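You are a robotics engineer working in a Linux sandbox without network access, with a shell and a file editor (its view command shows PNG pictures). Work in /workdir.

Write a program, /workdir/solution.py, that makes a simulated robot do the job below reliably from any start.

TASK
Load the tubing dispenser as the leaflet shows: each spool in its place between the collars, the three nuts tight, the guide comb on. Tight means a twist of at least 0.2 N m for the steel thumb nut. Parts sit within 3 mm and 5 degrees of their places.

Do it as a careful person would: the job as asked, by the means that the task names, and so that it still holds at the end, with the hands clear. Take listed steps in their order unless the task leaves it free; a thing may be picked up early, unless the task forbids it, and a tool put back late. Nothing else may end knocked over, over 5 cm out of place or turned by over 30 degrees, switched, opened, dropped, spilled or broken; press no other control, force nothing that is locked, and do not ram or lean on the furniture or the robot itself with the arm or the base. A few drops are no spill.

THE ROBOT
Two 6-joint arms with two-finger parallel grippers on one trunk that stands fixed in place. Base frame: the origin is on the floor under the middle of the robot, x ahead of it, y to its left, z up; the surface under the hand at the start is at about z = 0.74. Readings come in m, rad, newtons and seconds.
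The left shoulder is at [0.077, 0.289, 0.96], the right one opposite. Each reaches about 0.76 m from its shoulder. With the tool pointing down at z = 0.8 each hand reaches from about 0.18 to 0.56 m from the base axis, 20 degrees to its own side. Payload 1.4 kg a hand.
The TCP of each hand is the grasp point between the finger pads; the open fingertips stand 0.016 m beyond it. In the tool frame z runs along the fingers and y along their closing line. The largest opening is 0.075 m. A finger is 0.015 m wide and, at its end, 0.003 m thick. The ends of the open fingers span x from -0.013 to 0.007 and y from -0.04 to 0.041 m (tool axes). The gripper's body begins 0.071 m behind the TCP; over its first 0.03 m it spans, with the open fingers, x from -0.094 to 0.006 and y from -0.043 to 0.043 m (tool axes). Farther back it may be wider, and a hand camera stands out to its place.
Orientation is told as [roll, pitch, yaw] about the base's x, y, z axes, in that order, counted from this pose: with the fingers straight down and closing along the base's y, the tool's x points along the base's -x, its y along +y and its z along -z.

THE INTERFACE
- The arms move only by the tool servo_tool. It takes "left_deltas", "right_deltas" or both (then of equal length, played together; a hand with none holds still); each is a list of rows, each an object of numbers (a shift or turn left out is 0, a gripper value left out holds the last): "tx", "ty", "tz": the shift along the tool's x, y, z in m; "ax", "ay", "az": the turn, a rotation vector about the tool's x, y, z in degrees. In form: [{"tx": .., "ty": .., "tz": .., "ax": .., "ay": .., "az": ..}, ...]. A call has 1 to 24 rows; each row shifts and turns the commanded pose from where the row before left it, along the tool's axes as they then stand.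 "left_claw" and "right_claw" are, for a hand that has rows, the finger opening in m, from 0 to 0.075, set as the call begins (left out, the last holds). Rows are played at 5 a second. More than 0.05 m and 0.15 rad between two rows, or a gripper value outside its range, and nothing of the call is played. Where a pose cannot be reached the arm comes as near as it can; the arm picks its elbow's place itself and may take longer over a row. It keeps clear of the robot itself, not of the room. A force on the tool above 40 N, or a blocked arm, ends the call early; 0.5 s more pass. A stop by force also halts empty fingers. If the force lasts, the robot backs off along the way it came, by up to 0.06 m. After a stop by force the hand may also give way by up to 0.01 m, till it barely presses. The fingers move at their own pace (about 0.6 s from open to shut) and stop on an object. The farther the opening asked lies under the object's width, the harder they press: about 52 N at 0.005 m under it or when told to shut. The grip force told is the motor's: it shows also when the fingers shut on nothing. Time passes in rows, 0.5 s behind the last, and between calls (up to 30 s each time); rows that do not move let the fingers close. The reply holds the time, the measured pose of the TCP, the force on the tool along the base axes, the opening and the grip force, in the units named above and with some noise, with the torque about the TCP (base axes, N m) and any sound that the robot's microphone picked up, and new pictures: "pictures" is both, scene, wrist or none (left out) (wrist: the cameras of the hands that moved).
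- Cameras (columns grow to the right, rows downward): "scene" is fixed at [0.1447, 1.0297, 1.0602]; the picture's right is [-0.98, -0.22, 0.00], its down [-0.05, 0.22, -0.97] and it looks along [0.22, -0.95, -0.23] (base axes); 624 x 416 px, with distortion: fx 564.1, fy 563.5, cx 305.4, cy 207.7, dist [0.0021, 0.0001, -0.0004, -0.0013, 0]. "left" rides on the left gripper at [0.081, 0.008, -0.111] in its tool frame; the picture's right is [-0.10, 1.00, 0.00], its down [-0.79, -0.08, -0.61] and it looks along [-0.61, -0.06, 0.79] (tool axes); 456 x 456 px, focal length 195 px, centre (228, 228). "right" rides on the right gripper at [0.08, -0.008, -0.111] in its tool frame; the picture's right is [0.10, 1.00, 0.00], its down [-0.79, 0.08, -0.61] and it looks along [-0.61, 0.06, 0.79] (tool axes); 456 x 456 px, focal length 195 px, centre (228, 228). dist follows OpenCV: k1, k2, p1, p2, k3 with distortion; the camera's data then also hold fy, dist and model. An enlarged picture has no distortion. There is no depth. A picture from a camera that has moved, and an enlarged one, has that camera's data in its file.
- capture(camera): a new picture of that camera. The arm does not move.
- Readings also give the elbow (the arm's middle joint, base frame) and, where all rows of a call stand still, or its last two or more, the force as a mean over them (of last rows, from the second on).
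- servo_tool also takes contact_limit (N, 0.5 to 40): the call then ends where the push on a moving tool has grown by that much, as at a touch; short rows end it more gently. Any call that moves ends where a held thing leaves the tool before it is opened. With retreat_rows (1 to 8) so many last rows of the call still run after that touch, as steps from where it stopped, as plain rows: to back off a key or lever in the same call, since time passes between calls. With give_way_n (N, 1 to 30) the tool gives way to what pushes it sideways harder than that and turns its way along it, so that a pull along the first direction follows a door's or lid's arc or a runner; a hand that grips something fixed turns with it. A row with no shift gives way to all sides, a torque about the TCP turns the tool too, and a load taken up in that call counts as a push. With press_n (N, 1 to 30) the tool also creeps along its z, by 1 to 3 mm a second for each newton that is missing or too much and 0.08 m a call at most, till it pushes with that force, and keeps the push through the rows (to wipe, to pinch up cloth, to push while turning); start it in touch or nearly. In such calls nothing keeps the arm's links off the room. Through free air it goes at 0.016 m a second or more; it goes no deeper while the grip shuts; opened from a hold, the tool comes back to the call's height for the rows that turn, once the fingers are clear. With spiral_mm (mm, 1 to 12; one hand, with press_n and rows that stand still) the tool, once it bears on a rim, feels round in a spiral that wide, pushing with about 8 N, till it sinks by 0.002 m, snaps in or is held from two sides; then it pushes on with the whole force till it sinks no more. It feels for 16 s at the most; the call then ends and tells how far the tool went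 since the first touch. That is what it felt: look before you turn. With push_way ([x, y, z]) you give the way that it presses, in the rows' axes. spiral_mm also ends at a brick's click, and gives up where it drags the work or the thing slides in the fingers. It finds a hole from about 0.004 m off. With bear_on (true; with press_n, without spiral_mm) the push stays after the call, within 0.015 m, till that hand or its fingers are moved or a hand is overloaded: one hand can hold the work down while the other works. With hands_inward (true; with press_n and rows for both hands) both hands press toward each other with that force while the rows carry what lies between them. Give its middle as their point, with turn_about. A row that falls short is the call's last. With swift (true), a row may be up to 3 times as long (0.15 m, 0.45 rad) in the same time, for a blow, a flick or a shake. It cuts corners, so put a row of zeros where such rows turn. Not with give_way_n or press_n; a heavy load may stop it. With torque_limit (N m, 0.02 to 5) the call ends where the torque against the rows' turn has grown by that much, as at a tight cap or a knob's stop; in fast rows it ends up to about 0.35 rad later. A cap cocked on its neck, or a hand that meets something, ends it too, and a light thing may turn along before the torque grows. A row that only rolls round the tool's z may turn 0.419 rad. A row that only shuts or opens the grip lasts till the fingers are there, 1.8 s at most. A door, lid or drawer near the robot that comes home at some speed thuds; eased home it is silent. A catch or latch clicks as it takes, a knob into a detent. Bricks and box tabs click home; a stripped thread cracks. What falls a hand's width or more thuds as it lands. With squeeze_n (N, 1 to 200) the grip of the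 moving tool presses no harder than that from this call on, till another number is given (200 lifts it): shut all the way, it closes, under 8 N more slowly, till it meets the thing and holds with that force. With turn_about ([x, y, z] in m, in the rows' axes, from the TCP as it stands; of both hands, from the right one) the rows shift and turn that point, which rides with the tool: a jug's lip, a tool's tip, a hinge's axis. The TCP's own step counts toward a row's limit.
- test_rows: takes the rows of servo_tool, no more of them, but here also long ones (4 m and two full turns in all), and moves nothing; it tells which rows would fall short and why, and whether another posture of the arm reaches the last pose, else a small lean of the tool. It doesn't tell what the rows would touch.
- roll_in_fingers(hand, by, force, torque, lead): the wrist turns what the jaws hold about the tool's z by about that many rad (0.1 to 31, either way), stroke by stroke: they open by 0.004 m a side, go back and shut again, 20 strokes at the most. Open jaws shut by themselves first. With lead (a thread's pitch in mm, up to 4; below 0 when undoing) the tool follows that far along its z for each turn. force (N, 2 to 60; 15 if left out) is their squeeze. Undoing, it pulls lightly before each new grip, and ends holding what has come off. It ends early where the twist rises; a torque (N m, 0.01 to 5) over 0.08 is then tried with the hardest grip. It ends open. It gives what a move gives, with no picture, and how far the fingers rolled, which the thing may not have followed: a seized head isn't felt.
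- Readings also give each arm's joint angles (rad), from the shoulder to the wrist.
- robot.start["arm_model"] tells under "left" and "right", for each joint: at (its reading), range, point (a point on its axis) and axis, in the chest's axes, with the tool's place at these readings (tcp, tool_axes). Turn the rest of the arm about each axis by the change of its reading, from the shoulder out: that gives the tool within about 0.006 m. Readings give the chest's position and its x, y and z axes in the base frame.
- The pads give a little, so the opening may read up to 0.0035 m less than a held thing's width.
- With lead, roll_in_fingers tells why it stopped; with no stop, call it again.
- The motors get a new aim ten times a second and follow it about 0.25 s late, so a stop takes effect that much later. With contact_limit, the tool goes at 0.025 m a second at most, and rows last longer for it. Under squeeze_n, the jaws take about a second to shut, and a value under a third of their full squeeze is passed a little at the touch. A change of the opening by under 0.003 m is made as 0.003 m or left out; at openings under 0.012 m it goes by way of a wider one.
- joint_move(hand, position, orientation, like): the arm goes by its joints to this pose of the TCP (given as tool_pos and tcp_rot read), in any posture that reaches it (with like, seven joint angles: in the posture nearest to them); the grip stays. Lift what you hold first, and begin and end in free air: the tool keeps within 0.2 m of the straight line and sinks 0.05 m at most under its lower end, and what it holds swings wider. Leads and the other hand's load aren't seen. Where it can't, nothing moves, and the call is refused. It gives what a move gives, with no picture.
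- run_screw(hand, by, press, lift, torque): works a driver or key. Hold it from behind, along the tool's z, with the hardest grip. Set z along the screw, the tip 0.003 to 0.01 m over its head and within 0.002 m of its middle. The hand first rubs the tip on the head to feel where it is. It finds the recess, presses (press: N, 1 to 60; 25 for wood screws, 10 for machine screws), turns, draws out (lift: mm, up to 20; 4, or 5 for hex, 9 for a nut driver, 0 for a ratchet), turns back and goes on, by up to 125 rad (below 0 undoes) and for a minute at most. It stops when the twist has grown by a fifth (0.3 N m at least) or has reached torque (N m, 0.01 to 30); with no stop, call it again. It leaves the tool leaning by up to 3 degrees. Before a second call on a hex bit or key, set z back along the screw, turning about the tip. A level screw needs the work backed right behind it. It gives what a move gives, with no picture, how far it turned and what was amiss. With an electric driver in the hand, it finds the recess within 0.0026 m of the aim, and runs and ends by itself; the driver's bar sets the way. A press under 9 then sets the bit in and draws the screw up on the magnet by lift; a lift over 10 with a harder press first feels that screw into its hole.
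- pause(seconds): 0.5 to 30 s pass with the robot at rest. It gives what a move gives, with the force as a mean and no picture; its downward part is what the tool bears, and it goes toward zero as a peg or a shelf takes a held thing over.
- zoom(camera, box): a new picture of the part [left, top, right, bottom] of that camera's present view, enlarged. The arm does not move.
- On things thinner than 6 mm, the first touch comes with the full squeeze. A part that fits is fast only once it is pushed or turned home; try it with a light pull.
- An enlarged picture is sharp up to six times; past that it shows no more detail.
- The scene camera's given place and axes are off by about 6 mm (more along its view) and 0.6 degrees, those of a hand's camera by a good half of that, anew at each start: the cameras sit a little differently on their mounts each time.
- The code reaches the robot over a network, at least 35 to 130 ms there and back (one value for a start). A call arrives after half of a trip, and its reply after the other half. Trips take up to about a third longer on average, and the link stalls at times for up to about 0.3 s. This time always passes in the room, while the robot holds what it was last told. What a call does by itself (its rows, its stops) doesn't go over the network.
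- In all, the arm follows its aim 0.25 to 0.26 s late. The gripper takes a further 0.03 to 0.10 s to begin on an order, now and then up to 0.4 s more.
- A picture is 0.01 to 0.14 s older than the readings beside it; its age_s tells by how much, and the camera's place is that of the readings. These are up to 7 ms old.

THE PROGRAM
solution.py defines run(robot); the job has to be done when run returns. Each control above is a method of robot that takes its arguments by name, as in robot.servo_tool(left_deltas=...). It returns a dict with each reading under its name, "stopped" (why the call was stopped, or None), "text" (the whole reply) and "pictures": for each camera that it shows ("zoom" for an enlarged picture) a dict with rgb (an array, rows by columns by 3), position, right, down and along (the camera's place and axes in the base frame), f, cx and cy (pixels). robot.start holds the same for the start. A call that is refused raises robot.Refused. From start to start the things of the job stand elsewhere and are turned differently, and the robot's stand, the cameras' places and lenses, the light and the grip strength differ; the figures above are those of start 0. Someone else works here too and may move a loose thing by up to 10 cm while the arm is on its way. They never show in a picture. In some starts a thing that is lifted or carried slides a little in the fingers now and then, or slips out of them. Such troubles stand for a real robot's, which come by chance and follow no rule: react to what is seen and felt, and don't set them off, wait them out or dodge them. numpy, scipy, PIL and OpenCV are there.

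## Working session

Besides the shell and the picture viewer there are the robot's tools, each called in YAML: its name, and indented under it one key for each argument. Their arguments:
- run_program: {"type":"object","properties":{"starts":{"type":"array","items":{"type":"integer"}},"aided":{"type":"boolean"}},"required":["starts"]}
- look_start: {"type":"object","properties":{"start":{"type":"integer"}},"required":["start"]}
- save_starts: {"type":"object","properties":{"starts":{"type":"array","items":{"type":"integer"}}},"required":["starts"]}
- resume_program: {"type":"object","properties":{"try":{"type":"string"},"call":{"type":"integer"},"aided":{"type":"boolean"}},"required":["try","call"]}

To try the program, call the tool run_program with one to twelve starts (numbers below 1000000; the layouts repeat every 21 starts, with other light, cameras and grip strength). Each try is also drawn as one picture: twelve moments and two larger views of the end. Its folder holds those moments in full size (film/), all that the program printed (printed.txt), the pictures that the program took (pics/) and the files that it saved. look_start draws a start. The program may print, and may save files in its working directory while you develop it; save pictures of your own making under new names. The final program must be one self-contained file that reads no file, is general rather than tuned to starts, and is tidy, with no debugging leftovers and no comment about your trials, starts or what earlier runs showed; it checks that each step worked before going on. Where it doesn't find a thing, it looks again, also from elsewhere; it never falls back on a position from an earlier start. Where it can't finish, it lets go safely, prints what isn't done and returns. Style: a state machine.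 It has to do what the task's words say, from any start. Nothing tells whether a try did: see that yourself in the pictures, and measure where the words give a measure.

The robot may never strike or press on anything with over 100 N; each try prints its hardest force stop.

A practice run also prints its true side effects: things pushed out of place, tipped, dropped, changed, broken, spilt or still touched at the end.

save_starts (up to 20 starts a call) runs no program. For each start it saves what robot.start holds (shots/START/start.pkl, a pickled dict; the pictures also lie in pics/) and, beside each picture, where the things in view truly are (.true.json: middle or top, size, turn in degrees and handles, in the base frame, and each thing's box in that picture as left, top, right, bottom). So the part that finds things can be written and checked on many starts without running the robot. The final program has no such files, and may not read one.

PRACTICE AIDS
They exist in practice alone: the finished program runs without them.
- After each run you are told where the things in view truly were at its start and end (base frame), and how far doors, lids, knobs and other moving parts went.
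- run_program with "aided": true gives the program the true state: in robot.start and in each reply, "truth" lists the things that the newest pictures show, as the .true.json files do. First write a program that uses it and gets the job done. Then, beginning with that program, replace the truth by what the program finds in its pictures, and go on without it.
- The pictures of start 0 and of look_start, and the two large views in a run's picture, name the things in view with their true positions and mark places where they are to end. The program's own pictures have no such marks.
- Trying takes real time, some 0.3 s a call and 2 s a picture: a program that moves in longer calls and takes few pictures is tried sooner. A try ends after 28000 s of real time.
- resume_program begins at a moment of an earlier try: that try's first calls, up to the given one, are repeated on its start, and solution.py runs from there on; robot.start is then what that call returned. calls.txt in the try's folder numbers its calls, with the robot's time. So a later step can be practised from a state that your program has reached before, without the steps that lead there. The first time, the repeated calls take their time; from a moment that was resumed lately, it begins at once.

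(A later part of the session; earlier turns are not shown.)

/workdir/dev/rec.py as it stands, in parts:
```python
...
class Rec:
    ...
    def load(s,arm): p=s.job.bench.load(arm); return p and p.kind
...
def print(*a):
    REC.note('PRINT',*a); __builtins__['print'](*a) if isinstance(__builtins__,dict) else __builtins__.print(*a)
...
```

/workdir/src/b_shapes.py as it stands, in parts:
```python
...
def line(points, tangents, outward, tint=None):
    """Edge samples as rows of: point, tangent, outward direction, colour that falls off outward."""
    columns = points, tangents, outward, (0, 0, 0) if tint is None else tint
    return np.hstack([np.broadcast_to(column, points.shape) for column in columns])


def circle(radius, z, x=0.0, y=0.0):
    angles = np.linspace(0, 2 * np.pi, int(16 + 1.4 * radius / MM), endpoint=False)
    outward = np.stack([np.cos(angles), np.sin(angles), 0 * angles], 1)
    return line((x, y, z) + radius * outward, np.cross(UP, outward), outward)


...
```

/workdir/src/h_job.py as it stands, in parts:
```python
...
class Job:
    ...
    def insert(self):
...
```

```bash
cd /workdir; cat src/f_bench.py src/g_plan.py
```

```text
# ---------------------------------------------------------------- the bench: seeing things and keeping clear of them

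ROD_SPOOLS = ("black", "red", "blue"), ("yellow", "green", "orange")
LAYERS = [("brass collar", 12, [None] * 3), ("spool", 24, ROD_SPOOLS[0]), ("spacer", 60, [None] * 3),
          ("spool", 78, ROD_SPOOLS[1]), ("white collar", 114, [None] * 3)]
STEPS = ([(kind, colour, np.array([0, y, z]) * MM) for kind, z, colours in LAYERS for colour, y in zip(colours, RODS)]
         + [("bar", None, np.array([0, 0, ROD_SHOULDER]) * MM)]
         + [("nut", None, np.array([0, y, ROD_SHOULDER + 12]) * MM) for y in RODS]
         + [("comb", None, np.array([PIN_X, 0, PLATE_TOP]) * MM)])
LOOKOUTS = [(0.36, 0.12, -20, 10), (0.47, 0.06, -30, 22), (0.56, 0.33, 0, 24), (0.36, 0.38, 10, 10),
            (0.26, 0.08, -40, 0), (0.6, 0.12, -20, 32), (0.64, 0.33, 0, 34), (0.45, 0.5, 25, 20)]
GOOD_SCORE, LINK_RADIUS = 0.42, 0.04


class Bench:
    """Both arms and all things."""

    def __init__(self, robot):
        self.belief = Belief()
        self.arms = [Arm(robot, self.belief, name) for name in ("right", "left")]
        self.base = Thing(self.belief, "base", BASE)
        self.parts = [Thing(self.belief, kind, SHAPES[kind], colour) for kind, colour, _ in STEPS]
        self.platform = Thing(self.belief, "platform", PLATFORM)
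        self.bare = np.zeros(cells(TABLE_CELL).shape[:2], bool)
        for arm in self.arms:
            View(arm, robot.start["pictures"][arm.name]).fit([arm.fingers], [], [arm.fingers])

    def known(self):
        return [thing for thing in (self.base, *self.parts) if thing.known and (thing.holder is not self.base or self.base.known)]

    def missing(self):
        return [thing for thing in (self.base, *self.parts) if not thing.known]

    def obstacles(self):
        return [self.platform, *self.known()]

    def load(self, arm):
        return next((part for part in self.parts if part.holder is arm), None)

    def observe(self, view, *sought):
        """Corrects the belief by a view; gives the score and the number of samples of each thing in it."""
        things = [thing for thing in self.known() if view.frames(thing.skin())]
        return dict.fromkeys(sought, (0.0, 0)) | view.fit(things, self.obstacles(), sought)

    def confirm(self, arm, thing, around=0.0, also=(), least=GOOD_SCORE):
        """Whether an enlarged picture of a thing, and of further points, shows it about where it should be."""
        points = np.vstack([thing.skin(), *also])
        view = arm.look(np.vstack([points + around * offset for offset in (*np.eye(3)[:2], *-np.eye(3)[:2])]))
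        score, count = self.observe(view, thing)[thing]
        if thing.colour and spool_colour(view, thing.world(), self.obstacles()) not in (None, thing.colour):
            return False
        return score > least and count > 15

    def discover(self, view):
        """Drops the loose parts that a view doesn't bear out, and takes up the missing things that it shows."""
        for thing, (score, count) in self.observe(view, *self.known()[:1]).items():
            if thing in self.parts and thing.holder is None and count > 60 and score < 0.2:
                thing.known = False
        found = [(merit + (kind == "base"), kind, pose) for kind in {thing.kind for thing in self.missing()}
                 for merit, pose in (round_candidates if SHAPES[kind].round else long_candidates)(view, kind)]
        for merit, kind, pose in sorted(found, key=lambda each: -each[0]):
            shape = SHAPES[kind]
            if shape.round:
                on_plate = along_sight(view, pose, TABLE + PLATE_TOP * MM)
                pose = (on_plate if self.base.known and self.base.distance(on_plate[None, :3, 3]) < 2 * MM
                        else along_sight(view, pose, floor_under(view, pose, shape)))
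            core = transform(lifted(pose, 0.2 * shape.height), 0.6 * shape.skin)
            if merit < 0.45 or any(thing.distance(core) < 0 for thing in self.known()):
                continue
            colour = spool_colour(view, pose, self.obstacles()) if kind == "spool" else None
            thing = next((thing for thing in self.missing() if (thing.kind, thing.colour) == (kind, colour)), None)
            if thing is not None:
                thing.settle(pose, RESTING * (3, 3, 1, 1, 1, 1))
                score, count = view.fit([thing], self.obstacles(), [thing])[thing]
                thing.known = (score > GOOD_SCORE and count > (25 if shape.round else 100)
                               and (kind != "bar" or bar_holes_show(view, thing.world())))

    def look_from(self, arm, hand):
        self.turn_to(arm)
        self.travel(arm, hand)
        view = arm.look()
        self.discover(view)
        return view

    def map_table(self):
        """Finds out afresh where the table is bare."""
        seen = [bare_table(self.look_from(arm, self.lookout(arm, number))) for arm in self.arms for number in (4, 0, 3)]
        self.bare = cv2.erode(np.any(seen, axis=0).astype(np.uint8), np.ones((5, 5))) > 0

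    def is_bare(self, points):
        index = np.round((points[:, :2] - AREA[0]) / TABLE_CELL).astype(int)
        return (index >= 0).all() and (index < self.bare.shape).all() and self.bare[tuple(index.T)].all()

    def lookout(self, arm, number):
        x, y, yaw, tilt = LOOKOUTS[number]
        return arm.gaze(np.array([x, arm.side * y, TABLE]), 0.35, arm.side * yaw * DEG, tilt * DEG)

    def park(self, arm):
        if gap(arm.hand(), self.lookout(arm, 3))[0] > 0.05:
            self.travel(arm, self.lookout(arm, 3))

    def turn_to(self, arm):
        """Gets the other arm out of this one's way."""
        self.park(self.arms[arm is self.arms[0]])

    def room(self, points, ignored=(), most=0.03):
        """How far these points stay from everything."""
        for thing in self.obstacles():
            if thing not in ignored and thing.holder not in self.arms:
                near = points[np.linalg.norm(points[:, :2] - thing.place()[:2], axis=1) < thing.shape.reach + most]
                most = min(most, thing.distance(near)) if len(near) else most
        return most

    def clearance(self, arm, hand, opening, load=None, ignored=()):
        """How far the arm stays from everything, with the points load that it carries."""
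        body = transform(hand, BODY_SKIN)
        points = np.vstack([body, transform(hand, finger_skin(opening))] + ([] if load is None else [load]))
        joints = forward(backward(hand, arm.side)[0], arm.side)[1]
        links = np.vstack([np.linspace(joints[2], joints[3], 9), np.linspace(joints[3], joints[4], 4)])
        return min(body[:, 2].min() - TRAY_RIM, self.room(points, ignored),
                   self.room(links, [*ignored, self.platform], 0.03 + LINK_RADIUS) - LINK_RADIUS)

    def travel(self, arm, goal):
        """Takes the hand and its load to goal by the shortest of a few ways that is clear."""
        start, part = arm.hand(), self.load(arm)
        load = part and transform(inverse(start), part.skin())

        def room(hand):
            return self.clearance(arm, hand, arm.opening, part and transform(hand, load))

        def is_clear(poses):
            fine = poses + [between(first, last, 0.5) for first, last in zip([start, *poses], poses)]
            return all(room(hand) > min(0.018, *(free - 2 * MM + 0.25 * gap(hand, end)[0] for end, free in ends))
                       and hand[2, 3] > min(start[2, 3], goal[2, 3]) - 0.015 for hand in fine)

        ends = [(start, room(start)), (goal, room(goal))]
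        up, down = arm.raised(start), arm.raised(goal)
        for way in [], [arm.raised(between(start, goal, 0.5))], [up], [down], [up, down], [up, self.lookout(arm, 0), down]:
            poses = arm.route(start, *way, goal)
            if is_clear(poses):
                return arm.follow(poses)
        raise Trouble("no clear way for the arm")


# ---------------------------------------------------------------- choosing arm and grasp

HOVER, LEAST_SPARE, LEAST_ROOM = 0.03, 4 * MM, 1.8 * MM
SWEEP_STEP, WIDEST_SWEEP = 10 * DEG, 120 * DEG


class Grasp:
    """A hand's pose in the frame of a part, the part's width between the pads, and a rating."""

    def __init__(self, hand, width, merit=0.0):
        self.hand, self.width, self.merit = hand, width, merit
        self.opening = min(width + 0.02, 0.075)


def pinch(width, floor, tilt, yaw=0.0, along=0.0):
    """The grasp whose lowest corner is floor mm over the part's underside; the angles are in degrees."""
    axes, sin = hand_axes(yaw * DEG, tilt * DEG), np.sin(tilt * DEG)
    point = np.array([0, along, floor + 4 * np.cos(tilt * DEG) + max(5 * sin, -9 * sin)]) * MM
    return Grasp(frame(point - axes @ GRIP_POINT, axes), width * MM, -0.006 * abs(tilt - 25) - 0.004 * abs(along))


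GRASPS = {"bar": [pinch(26, 3.5, tilt, 90, along) for tilt in range(0, 50, 8) for along in (0, -30, 30)],
          "comb": [pinch(32, 16, tilt) for tilt in range(-30, 60, 5)],
          "nut": [pinch(25, 5, tilt) for tilt in range(0, 62, 5)]}
GRASPS |= {kind: [pinch(SHAPES[kind].width / MM, floor, tilt) for tilt in range(10, 62, 5)]
           for kind, floor in (("brass collar", 4), ("spacer", 6), ("white collar", 4), ("spool", 8))}


def spun(pose, angle):
    return pose @ standing(0, 0, 0, angle)


class Station:
    """A way for an arm to hold a part at a place: the part's pose, and how far short of it the hand must stop."""

    def __init__(self, merit, arm, grasp, pose, short=0.0, sweep=0.0):
        self.merit, self.arm, self.grasp, self.pose, self.short, self.sweep = merit, arm, grasp, pose, short, sweep


class Plan:
    """An arm takes a part from one station to another, which is its seat or a spot on the table."""

    def __init__(self, part, source, goal, aside=False):
        self.part, self.source, self.goal, self.aside = part, source, goal, aside
        self.arm, self.grasp = source.arm, source.grasp
        self.merit = min(source.merit, goal.merit) + 0.2 * max(source.merit, goal.merit)


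def best(options):
    return max(filter(None, options), key=lambda option: option.merit, default=None)


class Planner:
    def __init__(self, bench):
        self.bench = bench

    def entry(self, pose):
        """How far above this pose a part meets the tips of the rods or pins; 0 away from them."""
        x, y, z = transform(inverse(self.bench.base.world()), pose[:3, 3]) / MM
        if abs(x) < 10 and min(abs(y - rod) for rod in RODS) < 10:
            return (ROD_TOP - z) * MM
        return (PIN_TOP - z) * MM if abs(x - PIN_X) < 5 and abs(y) < 5 else 0.0

    def rise(self, pose):
        """How far a part must be lifted from this pose to be free."""
        return max(self.entry(pose) + 0.014, 0.02) if self.entry(pose) else HOVER

    def shortfall(self, arm, part, pose, grasp):
        """How far above this pose the hand must stop to stay clear; None if the part can't be let go there."""
        hand, lowest = pose @ grasp.hand, None
        for height in np.linspace(self.rise(pose), 0, int(self.rise(pose) / 0.01) + 2):
            if self.bench.clearance(arm, lifted(hand, height), grasp.opening, ignored=[part]) < LEAST_ROOM:
                break
            lowest = height
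        return lowest if lowest is not None and lowest <= max(self.entry(pose) - 0.04, 0) else None

    def ease(self, arm, pose, grasp):
        """A rating of the arm's posture over and at this pose of a part, or None if that is out of reach."""
        hand = pose @ grasp.hand
        (q, low), (_, high) = arm.solve(hand), arm.solve(lifted(hand, self.rise(pose)))
        if min(low, high) > LEAST_SPARE:
            return min(low, high, 0.03) / 0.03 - 0.2 * abs(q[5]) - 0.2 * abs(q[4] - np.pi / 2) + grasp.merit
        return None

    def station(self, arm, part, pose, grasp):
        """The best way to hold a part that stands like this with this grasp, or None."""
        if part.kind == "nut" and self.entry(pose):
            return self.sweep(arm, part, pose, grasp)
        facing = arm.bearing(pose[:3, 3]) - yaw_of(pose)
        alike = [spun(pose, turn) for turn in (facing + np.arange(-50, 51, 10) * DEG if part.shape.round else (0, np.pi))]
        rated = [(merit, each) for each in alike for merit in [self.ease(arm, each, grasp)] if merit is not None]
        for merit, each in sorted(rated, key=lambda pair: -pair[0]):
            short = self.shortfall(arm, part, each, grasp)
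            if short is not None:
                return Station(merit - 4 * short, arm, grasp, each, short)
        return None

    def sweep(self, arm, part, pose, grasp):
        """The station from which the hand can turn a nut farthest clockwise in one stroke, or None."""
        pose = spun(pose, arm.bearing(pose[:3, 3]) - yaw_of(pose))

        def works(angle):
            return (self.ease(arm, spun(pose, angle), grasp) is not None
                    and self.bench.clearance(arm, spun(pose, angle) @ grasp.hand, grasp.opening, ignored=[part]) > LEAST_ROOM)

        ends = [0.0, 0.0]
        for end, step in enumerate((SWEEP_STEP, -SWEEP_STEP)):
            while abs(ends[end]) < WIDEST_SWEEP / 2 - DEG and works(ends[end] + step):
                ends[end] += step
        sweep = ends[0] - ends[1]
        if sweep < 25 * DEG or not works(0):
            return None
        return Station(sweep / WIDEST_SWEEP + 0.3 * self.ease(arm, pose, grasp), arm, grasp, spun(pose, ends[0]), sweep=sweep)

    def stations(self, part, pose, like=None):
        """All ways to hold a part at this pose, or those with the arm and grasp of one of the stations like."""
        holds = ([(arm, grasp) for arm in self.bench.arms for grasp in GRASPS[part.kind]] if like is None
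                 else [(station.arm, station.grasp) for station in like])
        return [station for arm, grasp in holds for station in [self.station(arm, part, pose, grasp)] if station]

    def direct(self, part, goals):
        """The best plan that takes a part to one of the stations goals in one grasp, or None."""
        return best(Plan(part, source, goal) for goal in goals for source in self.stations(part, part.world(), [goal]))

    def spots(self, part):
        """Poses on the bare table at which a part can be set down, those near the robot's middle first."""
        outline = np.vstack([part.shape.skin, circle(part.shape.width / 2 + 0.016, 0)[:, :3]])
        places = [(x, y) for x in np.arange(0.24, 0.6, 0.02) for y in np.arange(-0.3, 0.41, 0.02)]
        poses = [standing(x, y, TABLE, yaw) for x, y in sorted(places, key=lambda at: np.hypot(at[0] - 0.34, at[1] / 2))
                 for yaw in ([0] if part.shape.round else np.arange(-90, 90, 10) * DEG)]
        return [pose for pose in poses if self.bench.is_bare(transform(pose, outline))
                and self.bench.room(transform(pose, outline), [part]) > 0.008]

    def relay(self, part, goals):
        """A plan that sets a part down where another grasp can take it on to one of the stations goals, or None."""
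        sources = self.stations(part, part.world())
        plans, spots = [], self.spots(part)
        for spot in spots[::len(spots) // 150 + 1]:
            onward = best(Plan(part, source, goal) for goal in goals for source in self.stations(part, spot, [goal]))
            plan = onward and best(Plan(part, source, goal, aside=True)
                                   for source in sources for goal in self.stations(part, spot, [source]))
            if plan:
                plan.merit = min(plan.merit, onward.merit) + 0.2 * max(plan.merit, onward.merit)
                plans.append(plan)
            if len(plans) > 12:
                break
        return best(plans)
```

```bash
cd /workdir; cat src/h_job.py; cat dev/lib.py dev/res.py dev/n.sh dev/ov.py dev/zv.py dev/disc.py
```

```text
# ---------------------------------------------------------------- the state machine

IN_HAND = np.array([0.7 * MM, 0.3 * MM, 0.7 * MM, 0.5 * DEG, 1.5 * DEG, 0.7 * DEG])
SLID = np.array([1 * MM, 0.1 * MM, 1 * MM, 0.2 * DEG, 2 * DEG, 0.2 * DEG])
SEATED = np.array([0.4 * MM, 0.4 * MM, 0.7 * MM, 0.3 * DEG, 0.3 * DEG, 0.3 * DEG])
NUDGED = np.array([1 * MM, 1 * MM, 0, 0, 0, 0.4 * DEG])
RINGS = {kind for kind, _, _ in LAYERS}
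HOLES = {"bar": (RODS[0], RODS[-1]), "comb": PIN_YS}
PITCH, ENOUGH_TWIST, AIMED_TWIST = 1.25 * MM, 0.33, 0.38
MOST_TROUBLES = 8


class Job:
    """Each state is a method that gives the next state."""

    def __init__(self, robot):
        self.robot, self.bench = robot, Bench(robot)
        self.planner = Planner(self.bench)
        self.placed, self.tight, self.plan, self.troubles, self.tries = [], [], None, 0, 0
        self.state = self.survey

    def run(self):
        while self.state is not None:
            self.state = self.step()

    def step(self):
        try:
            return self.state()
        except (Trouble, self.robot.Refused) as trouble:
            print(f"Step {len(self.placed) + 1}: {trouble}.")
            self.troubles += 1
            return self.recover if self.troubles <= MOST_TROUBLES else None

    def seat(self, part=None):
        """The place of a part: that of the next step, unless the part is on already."""
        return self.bench.base.world() @ frame(STEPS[self.placed.index(part) if part in self.placed else len(self.placed)][2])

    def candidates(self):
        """The parts at hand for the leaflet's next step."""
        wanted = STEPS[len(self.placed)][:2]
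        return [part for part in self.bench.known() if (part.kind, part.colour) == wanted and part not in self.placed]

    def slack_nuts(self):
        return [part for part in self.placed if part.kind == "nut" and part not in self.tight]

    def survey(self):
        """Both arms look over the table, and learn their errors by it."""
        for arm in self.bench.arms:
            for number in range(4):
                self.bench.look_from(arm, self.bench.lookout(arm, number))
        return self.search

    def search(self):
        """Looks for what is missing: round the place where the last part was, then from the lookouts."""
        bench, outlooks = self.bench, []
        if self.plan is not None:
            arm, place = self.plan.arm, np.array([*self.plan.part.place()[:2], TABLE])
            outlooks = [(arm, arm.raised(arm.gaze(place, 0.27, arm.bearing(place) + turn, 12 * DEG))) for turn in (0, -0.5, 0.5)]
        outlooks += [(arm, bench.lookout(arm, number)) for numbers in (range(4, len(LOOKOUTS)), range(4))
                     for arm in bench.arms for number in numbers]
        for arm, hand in outlooks:
            if bench.missing():
                bench.look_from(arm, hand)
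        if not bench.base.known:
            raise Trouble("the base is not to be found")
        return self.carry if any(map(bench.load, bench.arms)) else self.choose

    def recover(self):
        """Frees the hands after a trouble. A part that is neither held nor placed has to be found anew."""
        bench = self.bench
        for arm in bench.arms:
            part = bench.load(arm)
            if part is not None and not self.holds():
                part.settle(part.world())
            if bench.load(arm) is None and arm.opening < self.plan.grasp.opening - 3 * MM and arm is self.plan.arm:
                arm.grip(self.plan.grasp.opening)
            if arm.hand()[2, 3] < SAFE_HEIGHT - 0.01:
                arm.move(lifted(arm.hand(), 0.035), free=False)
            arm.reset_aim()
        if self.plan and self.plan.part not in self.placed and self.plan.part.holder not in bench.arms:
            self.plan.part.settle(self.plan.part.world())
            self.plan.part.known = False
        return self.search

    def holds(self):
        """Whether the fingers stand at the part's width."""
        return -5 * MM < self.plan.arm.opening - self.plan.grasp.width < 2 * MM

    def choose(self):
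        if len(self.placed) == len(STEPS):
            return self.finish
        if len(self.placed) == len(STEPS) - 1 and self.slack_nuts():
            return self.reach_nut
        if not self.candidates():
            raise Trouble(f"no {STEPS[len(self.placed)][0]} is to be found")
        goals = self.planner.stations(self.candidates()[0], self.seat())
        self.plan = best(self.planner.direct(part, goals) for part in self.candidates())
        if self.plan is None:
            self.bench.map_table()
            self.plan = best(self.planner.relay(part, goals) for part in self.candidates())
        if self.plan is None:
            raise Trouble("out of reach")
        return self.pick

    def pick(self):
        bench, arm, part, grasp = self.bench, self.plan.arm, self.plan.part, self.plan.grasp
        part.pose = spun(part.pose, yaw_of(self.plan.source.pose) - yaw_of(part.world()))
        bench.turn_to(arm)
        arm.grip(grasp.opening)
        bench.travel(arm, lifted(part.world() @ grasp.hand, min(part.shape.height + 0.012, 0.045)))
        part.doubt(RESTING * (1, 1, 0, 0, 0, 0.5 * (not part.shape.round)))
        if not bench.confirm(arm, part, around=0.06):
            raise Trouble(f"the {part.kind} is not where it was")
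        arm.move(lifted(part.world() @ grasp.hand, 0.014), shift=0.012)
        if not bench.confirm(arm, part, around=0.015):
            raise Trouble(f"the {part.kind} is not under the fingers")
        arm.land(part.world() @ grasp.hand, [GRIP_POINT], 2.2 * MM)
        arm.grip(0)
        if not self.holds():
            raise Trouble(f"the fingers did not get the {part.kind}")
        hand = arm.hand()
        aside = (hand[:3, 3] - transform(part.world(), grasp.hand[:3, 3])) @ hand[:3, 1]
        part.settle(shifted(part.world(), aside * hand[:3, 1]), IN_HAND, arm)
        arm.move(lifted(hand, HOVER), shift=0.012)
        self.find_in_hand()
        return self.set_aside if self.plan.aside else self.carry

    def find_in_hand(self, also=()):
        """Measures how the part sits in the fingers, in which it may have slid."""
        arm, part = self.plan.arm, self.plan.part
        for size, least in ((1, 0.62), (5, GOOD_SCORE)):
            part.doubt(size * SLID)
            if self.holds() and self.bench.confirm(arm, part, 0.01 + 0.004 * size, also, least):
                return
        raise Trouble(f"the {part.kind} is not in the hand as it was")

    def hand_for(self, pose):
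        """The hand's pose that gives the part in it this pose."""
        return pose @ inverse(self.plan.part.world()) @ self.plan.arm.hand()

    def goal(self, height=0.0):
        """The pose that the part is to have at this height over its seat."""
        seat = self.seat(self.plan.part)
        turn = yaw_of(self.plan.goal.pose) - yaw_of(seat)
        return lifted(spun(seat, turn if self.plan.part.shape.round else np.round(turn / np.pi) * np.pi), height)

    def holes(self, pose):
        return transform(pose, [(0, y * MM, 0) for y in HOLES.get(self.plan.part.kind, [0])])

    def height(self):
        """How far the highest hole of the part is over its seat."""
        return self.holes(self.plan.part.world())[:, 2].max() - self.goal()[2, 3]

    def set_aside(self):
        bench, arm, part, spot = self.bench, self.plan.arm, self.plan.part, self.plan.goal.pose
        bench.travel(arm, self.hand_for(lifted(spot, HOVER)))
        bench.observe(arm.look())
        self.find_in_hand()
        arm.move(self.hand_for(lifted(spot, -2 * MM)), shift=0.008, free=False)
        arm.grip(self.plan.grasp.opening)
        part.settle(standing(*part.place()[:2], TABLE, yaw_of(part.world())))
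        arm.move(lifted(arm.hand(), part.shape.height + 0.015), shift=0.015)
        if not bench.confirm(arm, part, around=0.03):
            raise Trouble(f"the {part.kind} does not stand where it was set down")
        return self.choose

    def carry(self):
        self.bench.travel(self.plan.arm, self.hand_for(self.goal(self.planner.rise(self.seat()))))
        self.find_base()
        self.tries = 0
        return self.insert

    def find_base(self):
        """Measures where the base stands, which any touch may have shifted."""
        base = self.bench.base
        base.doubt(NUDGED)
        base.known = self.bench.confirm(self.plan.arm, base)
        if not base.known:
            raise Trouble("the base is not where it was")

    def again(self, state, most, complaint):
        """Gives this state for one more try, unless there have been too many."""
        self.tries += 1
        if self.tries > most:
            raise Trouble(complaint)
        return state

    def line_up(self, gate):
        """Brings the holes of the part just over the level gate, where they are a close fit."""
        arm, part = self.plan.arm, self.plan.part
        self.find_in_hand(self.holes(self.goal(gate - 0.02)))
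        behind = -0.4 * MM * arm_plane(arm.bearing(part.place()))[0]
        arm.land(self.hand_for(shifted(self.goal(gate + 4 * MM), behind)),
                 transform(inverse(arm.hand()), self.holes(part.world())), 1.3 * MM if part.kind in RINGS else 0.8 * MM)

    def insert(self):
        arm, part, entry = self.plan.arm, self.plan.part, self.planner.entry(self.seat())
        gate = entry - (ROD_TOP - ROD_SHOULDER) * MM * (part.kind in RINGS)
        self.line_up(gate)
        if part.kind == "nut":
            return self.start_nut
        arm.sink(self.height() - gate + 0.011)
        REC.note("   sunk", (self.height() - gate) / MM, (self.holes(self.goal()) - self.holes(part.world()))[:, :2].ravel() / MM, arm.reply[arm.name + "_force"])
        if self.height() > gate - 5 * MM:
            arm.move(self.hand_for(self.goal(gate + 0.016)), shift=0.01, free=False)
            return self.again(self.insert, 5, f"the {part.kind} does not go on")
        arm.move(self.hand_for(self.goal(self.plan.goal.short)), shift=0.012, free=False)
        REC.note("   low", self.plan.goal.short / MM, self.height() / MM, arm.reply[arm.name + "_force"])
        return self.release

    def swing(self, first, last, height, hold, **options):
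        """Takes the hand round the rod from one clockwise angle to another; hold is its pose in the nut's frame."""
        angles = np.linspace(first, last, int(abs(last - first) / 0.13) + 2)[1:]
        self.plan.arm.follow([spun(self.goal(height), -angle) @ hold for angle in angles], **options)

    def start_nut(self):
        """Gives the nut its first turn on the thread, and tries it with a light pull."""
        arm, part, gate = self.plan.arm, self.plan.part, self.planner.entry(self.seat())
        hold, sweep = inverse(part.world()) @ arm.hand(), self.plan.goal.sweep
        arm.sink(self.height() - gate + 5 * MM)
        REC.note("   sunk", (self.height() - gate) / MM, (self.holes(self.goal()) - self.holes(part.world()))[:, :2].ravel() / MM, arm.reply[arm.name + "_force"])
        self.swing(0, sweep, gate - 3 * MM, hold, free=False)
        before = self.height()
        arm.move(lifted(arm.hand(), 9 * MM), shift=0.005, free=False)
        REC.note("   pulled", (before - gate) / MM, (self.height() - before) / MM, arm.reply[arm.name + "_force"])
        if self.height() - before > 5 * MM:
            self.swing(sweep, 0, gate + 0.016, hold)
            return self.again(self.insert, 7, "the nut does not take the thread")
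        arm.move(lifted(arm.hand(), before - self.height()), free=False)
        return self.release

    def release(self):
        arm, part = self.plan.arm, self.plan.part
        rise, left = self.planner.rise(self.seat()) - self.height(), self.planner.entry(self.seat()) * (part.kind == "nut")
        arm.grip(self.plan.grasp.opening)
        part.settle(self.goal(left), SEATED, self.bench.base)
        arm.move(lifted(arm.hand(), rise), shift=0.02)
        return self.check

    def check(self):
        bench, arm, part = self.bench, self.plan.arm, self.plan.part
        if not bench.confirm(arm, part, around=0.03):
            raise Trouble(f"the {part.kind} is not in its place")
        self.placed.append(part)
        self.troubles = 0
        return self.choose

    def reach_nut(self):
        """Brings the hand that can turn it best over the next slack nut."""
        nut = self.slack_nuts()[0]
        station = best(self.planner.stations(nut, self.seat(nut)))
        if station is None:
            raise Trouble("no hand can turn the nut")
        self.plan, self.tries = Plan(nut, station, station), 0
        self.bench.turn_to(station.arm)
        station.arm.grip(station.grasp.opening)
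        self.bench.travel(station.arm, spun(self.goal(HOVER), -station.sweep / 2) @ station.grasp.hand)
        return self.gauge_nut

    def gauge_nut(self):
        """Measures how high the nut stands, with the hand over it."""
        arm, nut = self.plan.arm, self.plan.part
        self.find_base()
        nut.doubt(np.array([0, 0, 1.5 * MM, 0, 0, 0]))
        if not self.bench.confirm(arm, nut, around=0.03):
            raise Trouble("the nut is not on its rod")
        REC.note("   gauge", self.height() / MM)
        return self.again(self.run_down, 8, "the nut does not get tight")

    def run_down(self):
        """Spins the nut toward the bar with a grip so light that it slips when the nut gets there."""
        arm, nut, grasp, sweep = self.plan.arm, self.plan.part, self.plan.grasp, self.plan.goal.sweep
        left = max(self.height() + 1.2 * MM, 0.5 * MM)
        strokes = int(np.ceil(min(left / PITCH, 3.6) * 2 * np.pi / sweep))
        self.swing(sweep / 2, 0, HOVER, grasp.hand)
        arm.land(self.goal(self.height()) @ grasp.hand, [GRIP_POINT], 2.2 * MM)
        for stroke in range(strokes):
            if stroke:
                self.swing(sweep, 0, self.height(), grasp.hand, wait=3, opening=grasp.width + 0.012)
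            self.swing(0, sweep, self.height(), grasp.hand, free=False, wait=6, opening=0, squeeze_n=20)
            REC.note("   stroke", arm.twist(), transform(inverse(self.goal(self.height())), (arm.hand() @ inverse(grasp.hand))[:3, 3]) / MM)
            if not self.holds():
                raise Trouble("the fingers did not get the nut")
            nut.pose = lifted(nut.pose, -np.clip(self.height(), 0, PITCH * sweep / (2 * np.pi)))
            left -= PITCH * sweep / (2 * np.pi)
        self.swing(sweep, sweep / 2 - 20 * DEG, self.height(), grasp.hand, wait=3, opening=grasp.opening, squeeze_n=200)
        return self.tighten if left <= 0 else self.leave_nut

    def tighten(self):
        """Turns the nut on in small steps with the full grip, till the wrist feels the twist."""
        arm, nut, grasp = self.plan.arm, self.plan.part, self.plan.grasp
        angles = self.plan.goal.sweep / 2 + np.arange(-12, 13, 3) * DEG
        self.swing(angles[0] - 8 * DEG, angles[0], 0, grasp.hand)
        REC.note("   at", transform(inverse(self.goal()), (arm.hand() @ inverse(grasp.hand))[:3, 3]) / MM)
        twists = [0.0, 0.0]
        arm.grip(0)
        for first, last in zip(angles, angles[1:]):
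            if sorted(twists)[-2] < AIMED_TWIST and self.holds():
                self.swing(first, last, 0, grasp.hand, free=False)
                twists.append(arm.twist())
        REC.note("   twists", twists[2:])
        arm.grip(grasp.opening)
        if sorted(twists)[-2] > ENOUGH_TWIST:
            self.tight.append(nut)
        return self.leave_nut

    def leave_nut(self):
        arm, nut = self.plan.arm, self.plan.part
        arm.move(spun(self.goal(HOVER), -self.plan.goal.sweep / 2) @ self.plan.grasp.hand, shift=0.012)
        return self.choose if nut in self.tight else self.gauge_nut

    def finish(self):
        for arm in self.bench.arms:
            self.bench.park(arm)
        print("The dispenser is loaded.")


def run(robot):
    Job(robot).run()
import glob, sys, pickle, time
import numpy as np, cv2
np.set_printoptions(precision=2,suppress=True,linewidth=220)
for _f in sorted(glob.glob('/workdir/src/*.py')): exec(compile(open(_f).read(),_f,'exec'),globals())
def draw(view,k=2):
    im=cv2.resize(view.rgb,None,fx=k,fy=k,interpolation=cv2.INTER_CUBIC)
    if hasattr(view,'last'):
        e,h=view.last
        for (u,v),w in zip(e.pixels,h): cv2.circle(im,(int((u+.5)*k),int((v+.5)*k)),1,(0,255,0) if w>0.4 else (255,0,0),-1)
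    return im
def save(name,ims,cols=2):
    ims=list(ims)
    while len(ims)%cols: ims.append(np.zeros_like(ims[0]))
    cv2.imwrite(name,np.vstack([np.hstack(ims[i:i+cols]) for i in range(0,len(ims),cols)])[...,::-1])
def kind_of(name):
    for k,v in (('brass','brass collar'),('spacer','spacer'),('white','white collar'),('spool','spool'),('nut','nut'),('bar','bar'),('comb','comb')):
        if k in name: return v
from PIL import Image
import os
def load_log(d):
    log,notes=pickle.load(open(d+'/log.pkl','rb'))
    fs=sorted(glob.glob(d+'/pics/*.png'),key=lambda f:int(os.path.basename(f).split('_')[0]))
    for i,(n,kw,r) in enumerate(log):
        if isinstance(r,dict):
            for k,p in r.get('pictures',{}).items():
                f=next((f for f in fs if f.endswith('_'+k+'.png')),None); p['file']=f
                if f: fs.remove(f)
    return log,notes
def with_rgb(p):
    p=dict(p); p['rgb']=np.array(Image.open(p['file']).convert('RGB')); return p
import io, zlib
class _U(pickle.Unpickler):
    def persistent_load(s,p): return None if p=='robot' else SHAPES[p[6:]] if p.startswith('shape:') else globals()[p[6:]]
def load_chk(d,call=None):
    C=pickle.load(open(d+'/chk.pkl','rb')); k=max(C) if call is None else max(c for c in C if c<=call)
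    return _U(io.BytesIO(zlib.decompress(C[k][2]))).load()
# res.py RUN [call] : writes dev/r.py with the checkpoint at or before call
import sys,pickle,base64
C=pickle.load(open('/workdir/runs/'+sys.argv[1]+'/chk.pkl','rb'))
if len(sys.argv)<3: print({k:v[:2] for k,v in C.items()}); sys.exit()
k=max(c for c in C if c<=int(sys.argv[2])); print(k,C[k][:2])
open('/workdir/dev/r.py','w').write('RESUME=(%d,%r)\n'%(k,base64.b64encode(C[k][2]).decode()))
#!/bin/bash
# n.sh RUN [from-pattern]: condensed notes
sed -n "/${2:-==}/,\$p" /workdir/runs/$1*/notes.txt | grep -v "== \(choose\|carry\|insert\|release\|check\)" | grep -v "fit .* \(0\.[789]\|1\.0\).*| $" | cut -c1-150
# ov.py RUN call call ... : overlays of fits -> tmp/a.png
import sys; sys.path.insert(0,'/workdir/dev')
from lib import *
d='/workdir/runs/'+sys.argv[1]; log,_=load_log(d); base,fits=pickle.load(open(d+'/fits.pkl','rb'))
args=sys.argv[2:]; plain='-p' in args; args=[a for a in args if a!='-p']
calls=[c for a in args for c in (range(int(a.split('-')[0]),int(a.split('-')[1])+1) if '-' in a else [int(a)])]
ims=[]
for c in calls:
    r=log[c-base][2]
    if not isinstance(r,dict): continue
    for k,p in r.get('pictures',{}).items():
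        im=cv2.resize(with_rgb(p)['rgb'],(456,456)).copy(); F=[f for f in fits if f[0]==c]
        if F and not plain:
            for (u,v),h in zip(F[-1][1].astype(float),F[-1][2]): cv2.circle(im,(int(u+.5),int(v+.5)),1,(0,255,0) if h else (255,0,255),-1)
        cv2.putText(im,str(c),(4,16),0,0.55,(255,255,0),2); ims.append(im)
save('/workdir/tmp/a.png',ims,min(4,len(ims)))
# zv.py RUN call l t r b [scale] ... : enlarged overlay
import sys; sys.path.insert(0,'/workdir/dev')
from lib import *
A=sys.argv[1:]; ims=[]
while A:
    d='/workdir/runs/'+A[0]; c,l,t,r,b=map(int,A[1:6]); A=A[6:]
    log,_=load_log(d); base,fits=pickle.load(open(d+'/fits.pkl','rb'))
    (k,p),=log[c-base][2]['pictures'].items(); s=1400/(r-l)
    im=cv2.resize(with_rgb(p)['rgb'][t:b,l:r],(1400,int((b-t)*s)),interpolation=cv2.INTER_CUBIC)
    F=[f for f in fits if f[0]==c]
    for (u,v),h in zip(F[-1][1].astype(float),F[-1][2]): cv2.circle(im,(int((u+.5-l)*s),int((v+.5-t)*s)),2,(0,255,0) if h else (255,0,255),-1)
    ims.append(im)
save('/workdir/tmp/a.png',ims,1)
# disc.py RUN call kind: candidates in a picture, using the checkpointed job's arm errors
import sys; sys.path.insert(0,'/workdir/dev')
from lib import *
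def view_at(d,call,job=None):
    log,_=load_log(d); base=pickle.load(open(d+'/fits.pkl','rb'))[0]; job=job or load_chk(d)
    r=log[call-base][2]; (k,p),=r['pictures'].items()
    last=next(x[2] for x in log[call-base::-1] if isinstance(x[2],dict) and 'left_joint angles' in x[2])
    for a in job.bench.arms: a.read(last)
    arm=min(job.bench.arms,key=lambda a:length(a.camera()[:3,3]-p['position']))
    return job,View(arm,with_rgb(p))
if __name__=='__main__':
    d='/workdir/runs/'+sys.argv[1]; ims=[]
    for c in sys.argv[3:]:
        job,v=view_at(d,int(c)); kind=sys.argv[2]; im=v.rgb.copy()
        for m,pose in (round_candidates if SHAPES[kind].round else long_candidates)(v,kind):
            print(c,v.arm.name,'%.2f'%m,pose[:3,3],spool_colour(v,pose,job.bench.obstacles()) if kind=='spool' else '')
            u=v.project(lifted(pose,SHAPES[kind].height)[None,:3,3])[0][0]; cv2.circle(im,tuple(int(x) for x in u),3,(255,0,255),-1)
        ims.append(im)
    save('/workdir/tmp/a.png',ims,min(3,len(ims)))
```

```bash
cd /workdir; cat tmp/l1.py; ls runs | tail -12; ls runs/027_start14; cat runs/027_start14/calls.txt | sed -n 1,5p; df -h /workdir | tail -1; cat dev/lay.py
```

```text
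import sys; sys.path.insert(0,'/workdir/dev')
from lib import *
D=[]
for s in (0,5,7,9,11,14,19):
    log,notes=pickle.load(open(f'/workdir/runs/027_start{s}/log.pkl','rb'))
    for n,name,qt,q,aim,pull,travel,free,bias,fr,op,load,state in notes:
        side=1 if name=='left' else -1; pose,pts,ax=forward(q,side)
        D.append(dict(s=s,name=name,qt=qt,q=q,lag=aim-q,pull=pull,travel=travel,free=free,load=load,state=state,g=gravity_torques(q,side),lev=np.cross(ax,pose[:3,3]-pts)[:,2],bias=bias,fr=fr,n=n))
pickle.dump(D,open('/workdir/tmp/lag.pkl','wb'))
F=[d for d in D if d['free']]
for j in range(6):
    E=[d for d in F if abs(d['travel'][j])>0.008]
    y=np.array([d['lag'][j] for d in E])*1000; p=np.array([d['pull'][j] for d in E]); g=np.array([d['g'][j] for d in E]); lev=np.array([d['lev'][j] for d in E])
    tr=np.array([abs(d['travel'][j]) for d in E]); miss=np.array([d['qt'][j]-d['q'][j] for d in E])*1000
    keys=sorted({(d['s'],d['name']) for d in E}); O=np.array([[(d['s'],d['name'])==k for k in keys] for d in E],float)
    W=np.stack([lev*np.array([d['load']==k for d in E]) for k in ('bar','spool','comb','nut','brass collar')],1)
    def fit(*cols):
        X=np.column_stack([O,O*p[:,None],*cols]); c=np.linalg.lstsq(X,y,rcond=None)[0]; return c,np.std(y-X@c)
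    c0,r0=fit(); c1,r1=fit(g,p*abs(g),W); c2,r2=fit(g,p*abs(g),W,p*np.log(tr/0.05),p*(tr<0.025))
    k=len(keys)
    print(j,len(E),'online miss %.2f'%np.sqrt((miss**2).mean()),'const %.2f +g,w %.2f +travel %.2f'%(r0,r1,r2),'coef',c2[2*k:])
    print('     bias',c2[:k].round(1),'\n     fric',c2[k:2*k].round(1),'mean|g| %.1f'%abs(g).mean())
023_start13
024_start13
025_start13
026_start13
027_start0
027_start11
027_start14
027_start19
027_start3
027_start5
027_start7
027_start9
calls.txt
chk.pkl
film
film.png
fits.pkl
log.pkl
notes.txt
pics
printed.txt
solution.py
1 1.7 s servo_tool
2 3.5 s servo_tool
3 3.6 s capture
4 8.9 s servo_tool
5 9.0 s capture
/dev/vda        252G  2.9G   79G   4% /
import pickle, numpy as np, cv2, json
def load(s): return pickle.load(open(f'/workdir/shots/{s}/start.pkl','rb'))
def truth(s):
    T={}
    for c in ['scene','left','right']:
        for t in json.load(open(f'/workdir/shots/{s}/pics/000_{c}.true.json'))['things']:
            T[(t['name'],tuple(t['centre']))]=t
    return list(T.values())
def ortho(pic,z,x0=0.1,x1=0.85,y0=-0.55,y1=0.65,res=0.002):
    xs=np.arange(x1,x0,-res); ys=np.arange(y1,y0,-res)
    X,Y=np.meshgrid(xs,ys,indexing='ij')
    P=np.stack([X,Y,np.full_like(X,z)],-1)-pic['position']
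    d=P@pic['along']
    u=pic['cx']+pic['f']*(P@pic['right'])/d; v=pic['cy']+pic['f']*(P@pic['down'])/d
    u[d<0.01]=-10
    return cv2.remap(pic['rgb'],u.astype(np.float32),v.astype(np.float32),cv2.INTER_LINEAR),X,Y
if __name__=='__main__':
    from PIL import Image
    W=Image.new('RGB',(600*3,375*4))
    W2=Image.new('RGB',(600*3,375*4))
    out={}
    for s in range(20):
        d=load(s)
        im,X,Y=ortho(d['pictures']['scene'],0.752)
        hsv=cv2.cvtColor(im,cv2.COLOR_RGB2HSV)
        m=((hsv[...,0]>95)&(hsv[...,0]<120)&(hsv[...,1]>70)&(np.abs(Y-0.05)<0.3)).astype(np.uint8)
        m=cv2.morphologyEx(m,cv2.MORPH_CLOSE,np.ones((11,11),np.uint8))
        n,l,st,c=cv2.connectedComponentsWithStats(m)
        k=1+np.argmax(st[1:,4])
        pts=np.stack([X[l==k],Y[l==k]],1).astype(np.float32)
        (cx,cy),(a,b),ang=cv2.minAreaRect(pts)
        if a>b: ang+=90; a,b=b,a
        ang=(ang+90)%180-90
        m=((im[...,0].astype(int)>2*im[...,1].astype(int))&(im[...,0]>60)&(np.abs(Y-0.0)<0.25)).astype(np.uint8)
        n,l,st,c=cv2.connectedComponentsWithStats(m)
        k=1+np.argmax(st[1:,4])
        print(s,'base %.3f %.3f  %.3f x %.3f  yaw %.1f'%(cx,cy,a,b,ang),' comb %.3f %.3f'%(X[l==k].mean(),Y[l==k].mean()))
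        out[s]=(cx,cy,ang,X[l==k].mean(),Y[l==k].mean())
        (W if s<10 else W2).paste(Image.fromarray(im),((s%10%3)*600,(s%10//3)*375))
    W.save('tmp/o1.png'); W2.save('tmp/o2.png')
    pickle.dump(out,open('tmp/bases.pkl','wb'))
```

```bash
cd /workdir; cat > tmp/l2.py <<'E'
import sys; sys.path.insert(0,'/workdir/dev')
from lib import *
D=pickle.load(open('/workdir/tmp/lag.pkl','rb'))
W,H=1800,200
for s,name in ((14,'left'),(14,'right'),(19,'right')):
    E=[d for d in D if d['s']==s and d['name']==name]
    print(s,name,len(E))
im=np.full((H*6,W,3),255,np.uint8)
E=[d for d in D if d['s']==int(sys.argv[1]) and d['name']==sys.argv[2]]
for j in range(6):
    y0=H*j+H//2
    cv2.line(im,(0,y0),(W,y0),(200,200,200),1)
    for k in (-20,20): cv2.line(im,(0,y0-k*3),(W,y0-k*3),(230,230,230),1)
    for i,d in enumerate(E):
        x=int(10+i*(W-20)/len(E))
        if abs(d['travel'][j])>0.008:
            c=(255,0,0) if d['pull'][j]>0 else (0,0,255)
            cv2.circle(im,(x,int(y0-3000*np.clip(d['lag'][j],-.033,.033))),3,c,-1 if d['free'] else 1)
        cv2.circle(im,(x,int(y0-3000*d['bias'][j])),1,(0,150,0),-1)
        for sg in (-1,1): cv2.circle(im,(x,int(y0-3000*(d['bias'][j]+sg*d['fr'][j]))),1,(120,120,120),-1)
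cv2.imwrite('/workdir/tmp/a.png',im[...,::-1])
E
python3 tmp/l2.py 14 left
```

```text
14 left 284
14 right 212
19 right 68
```

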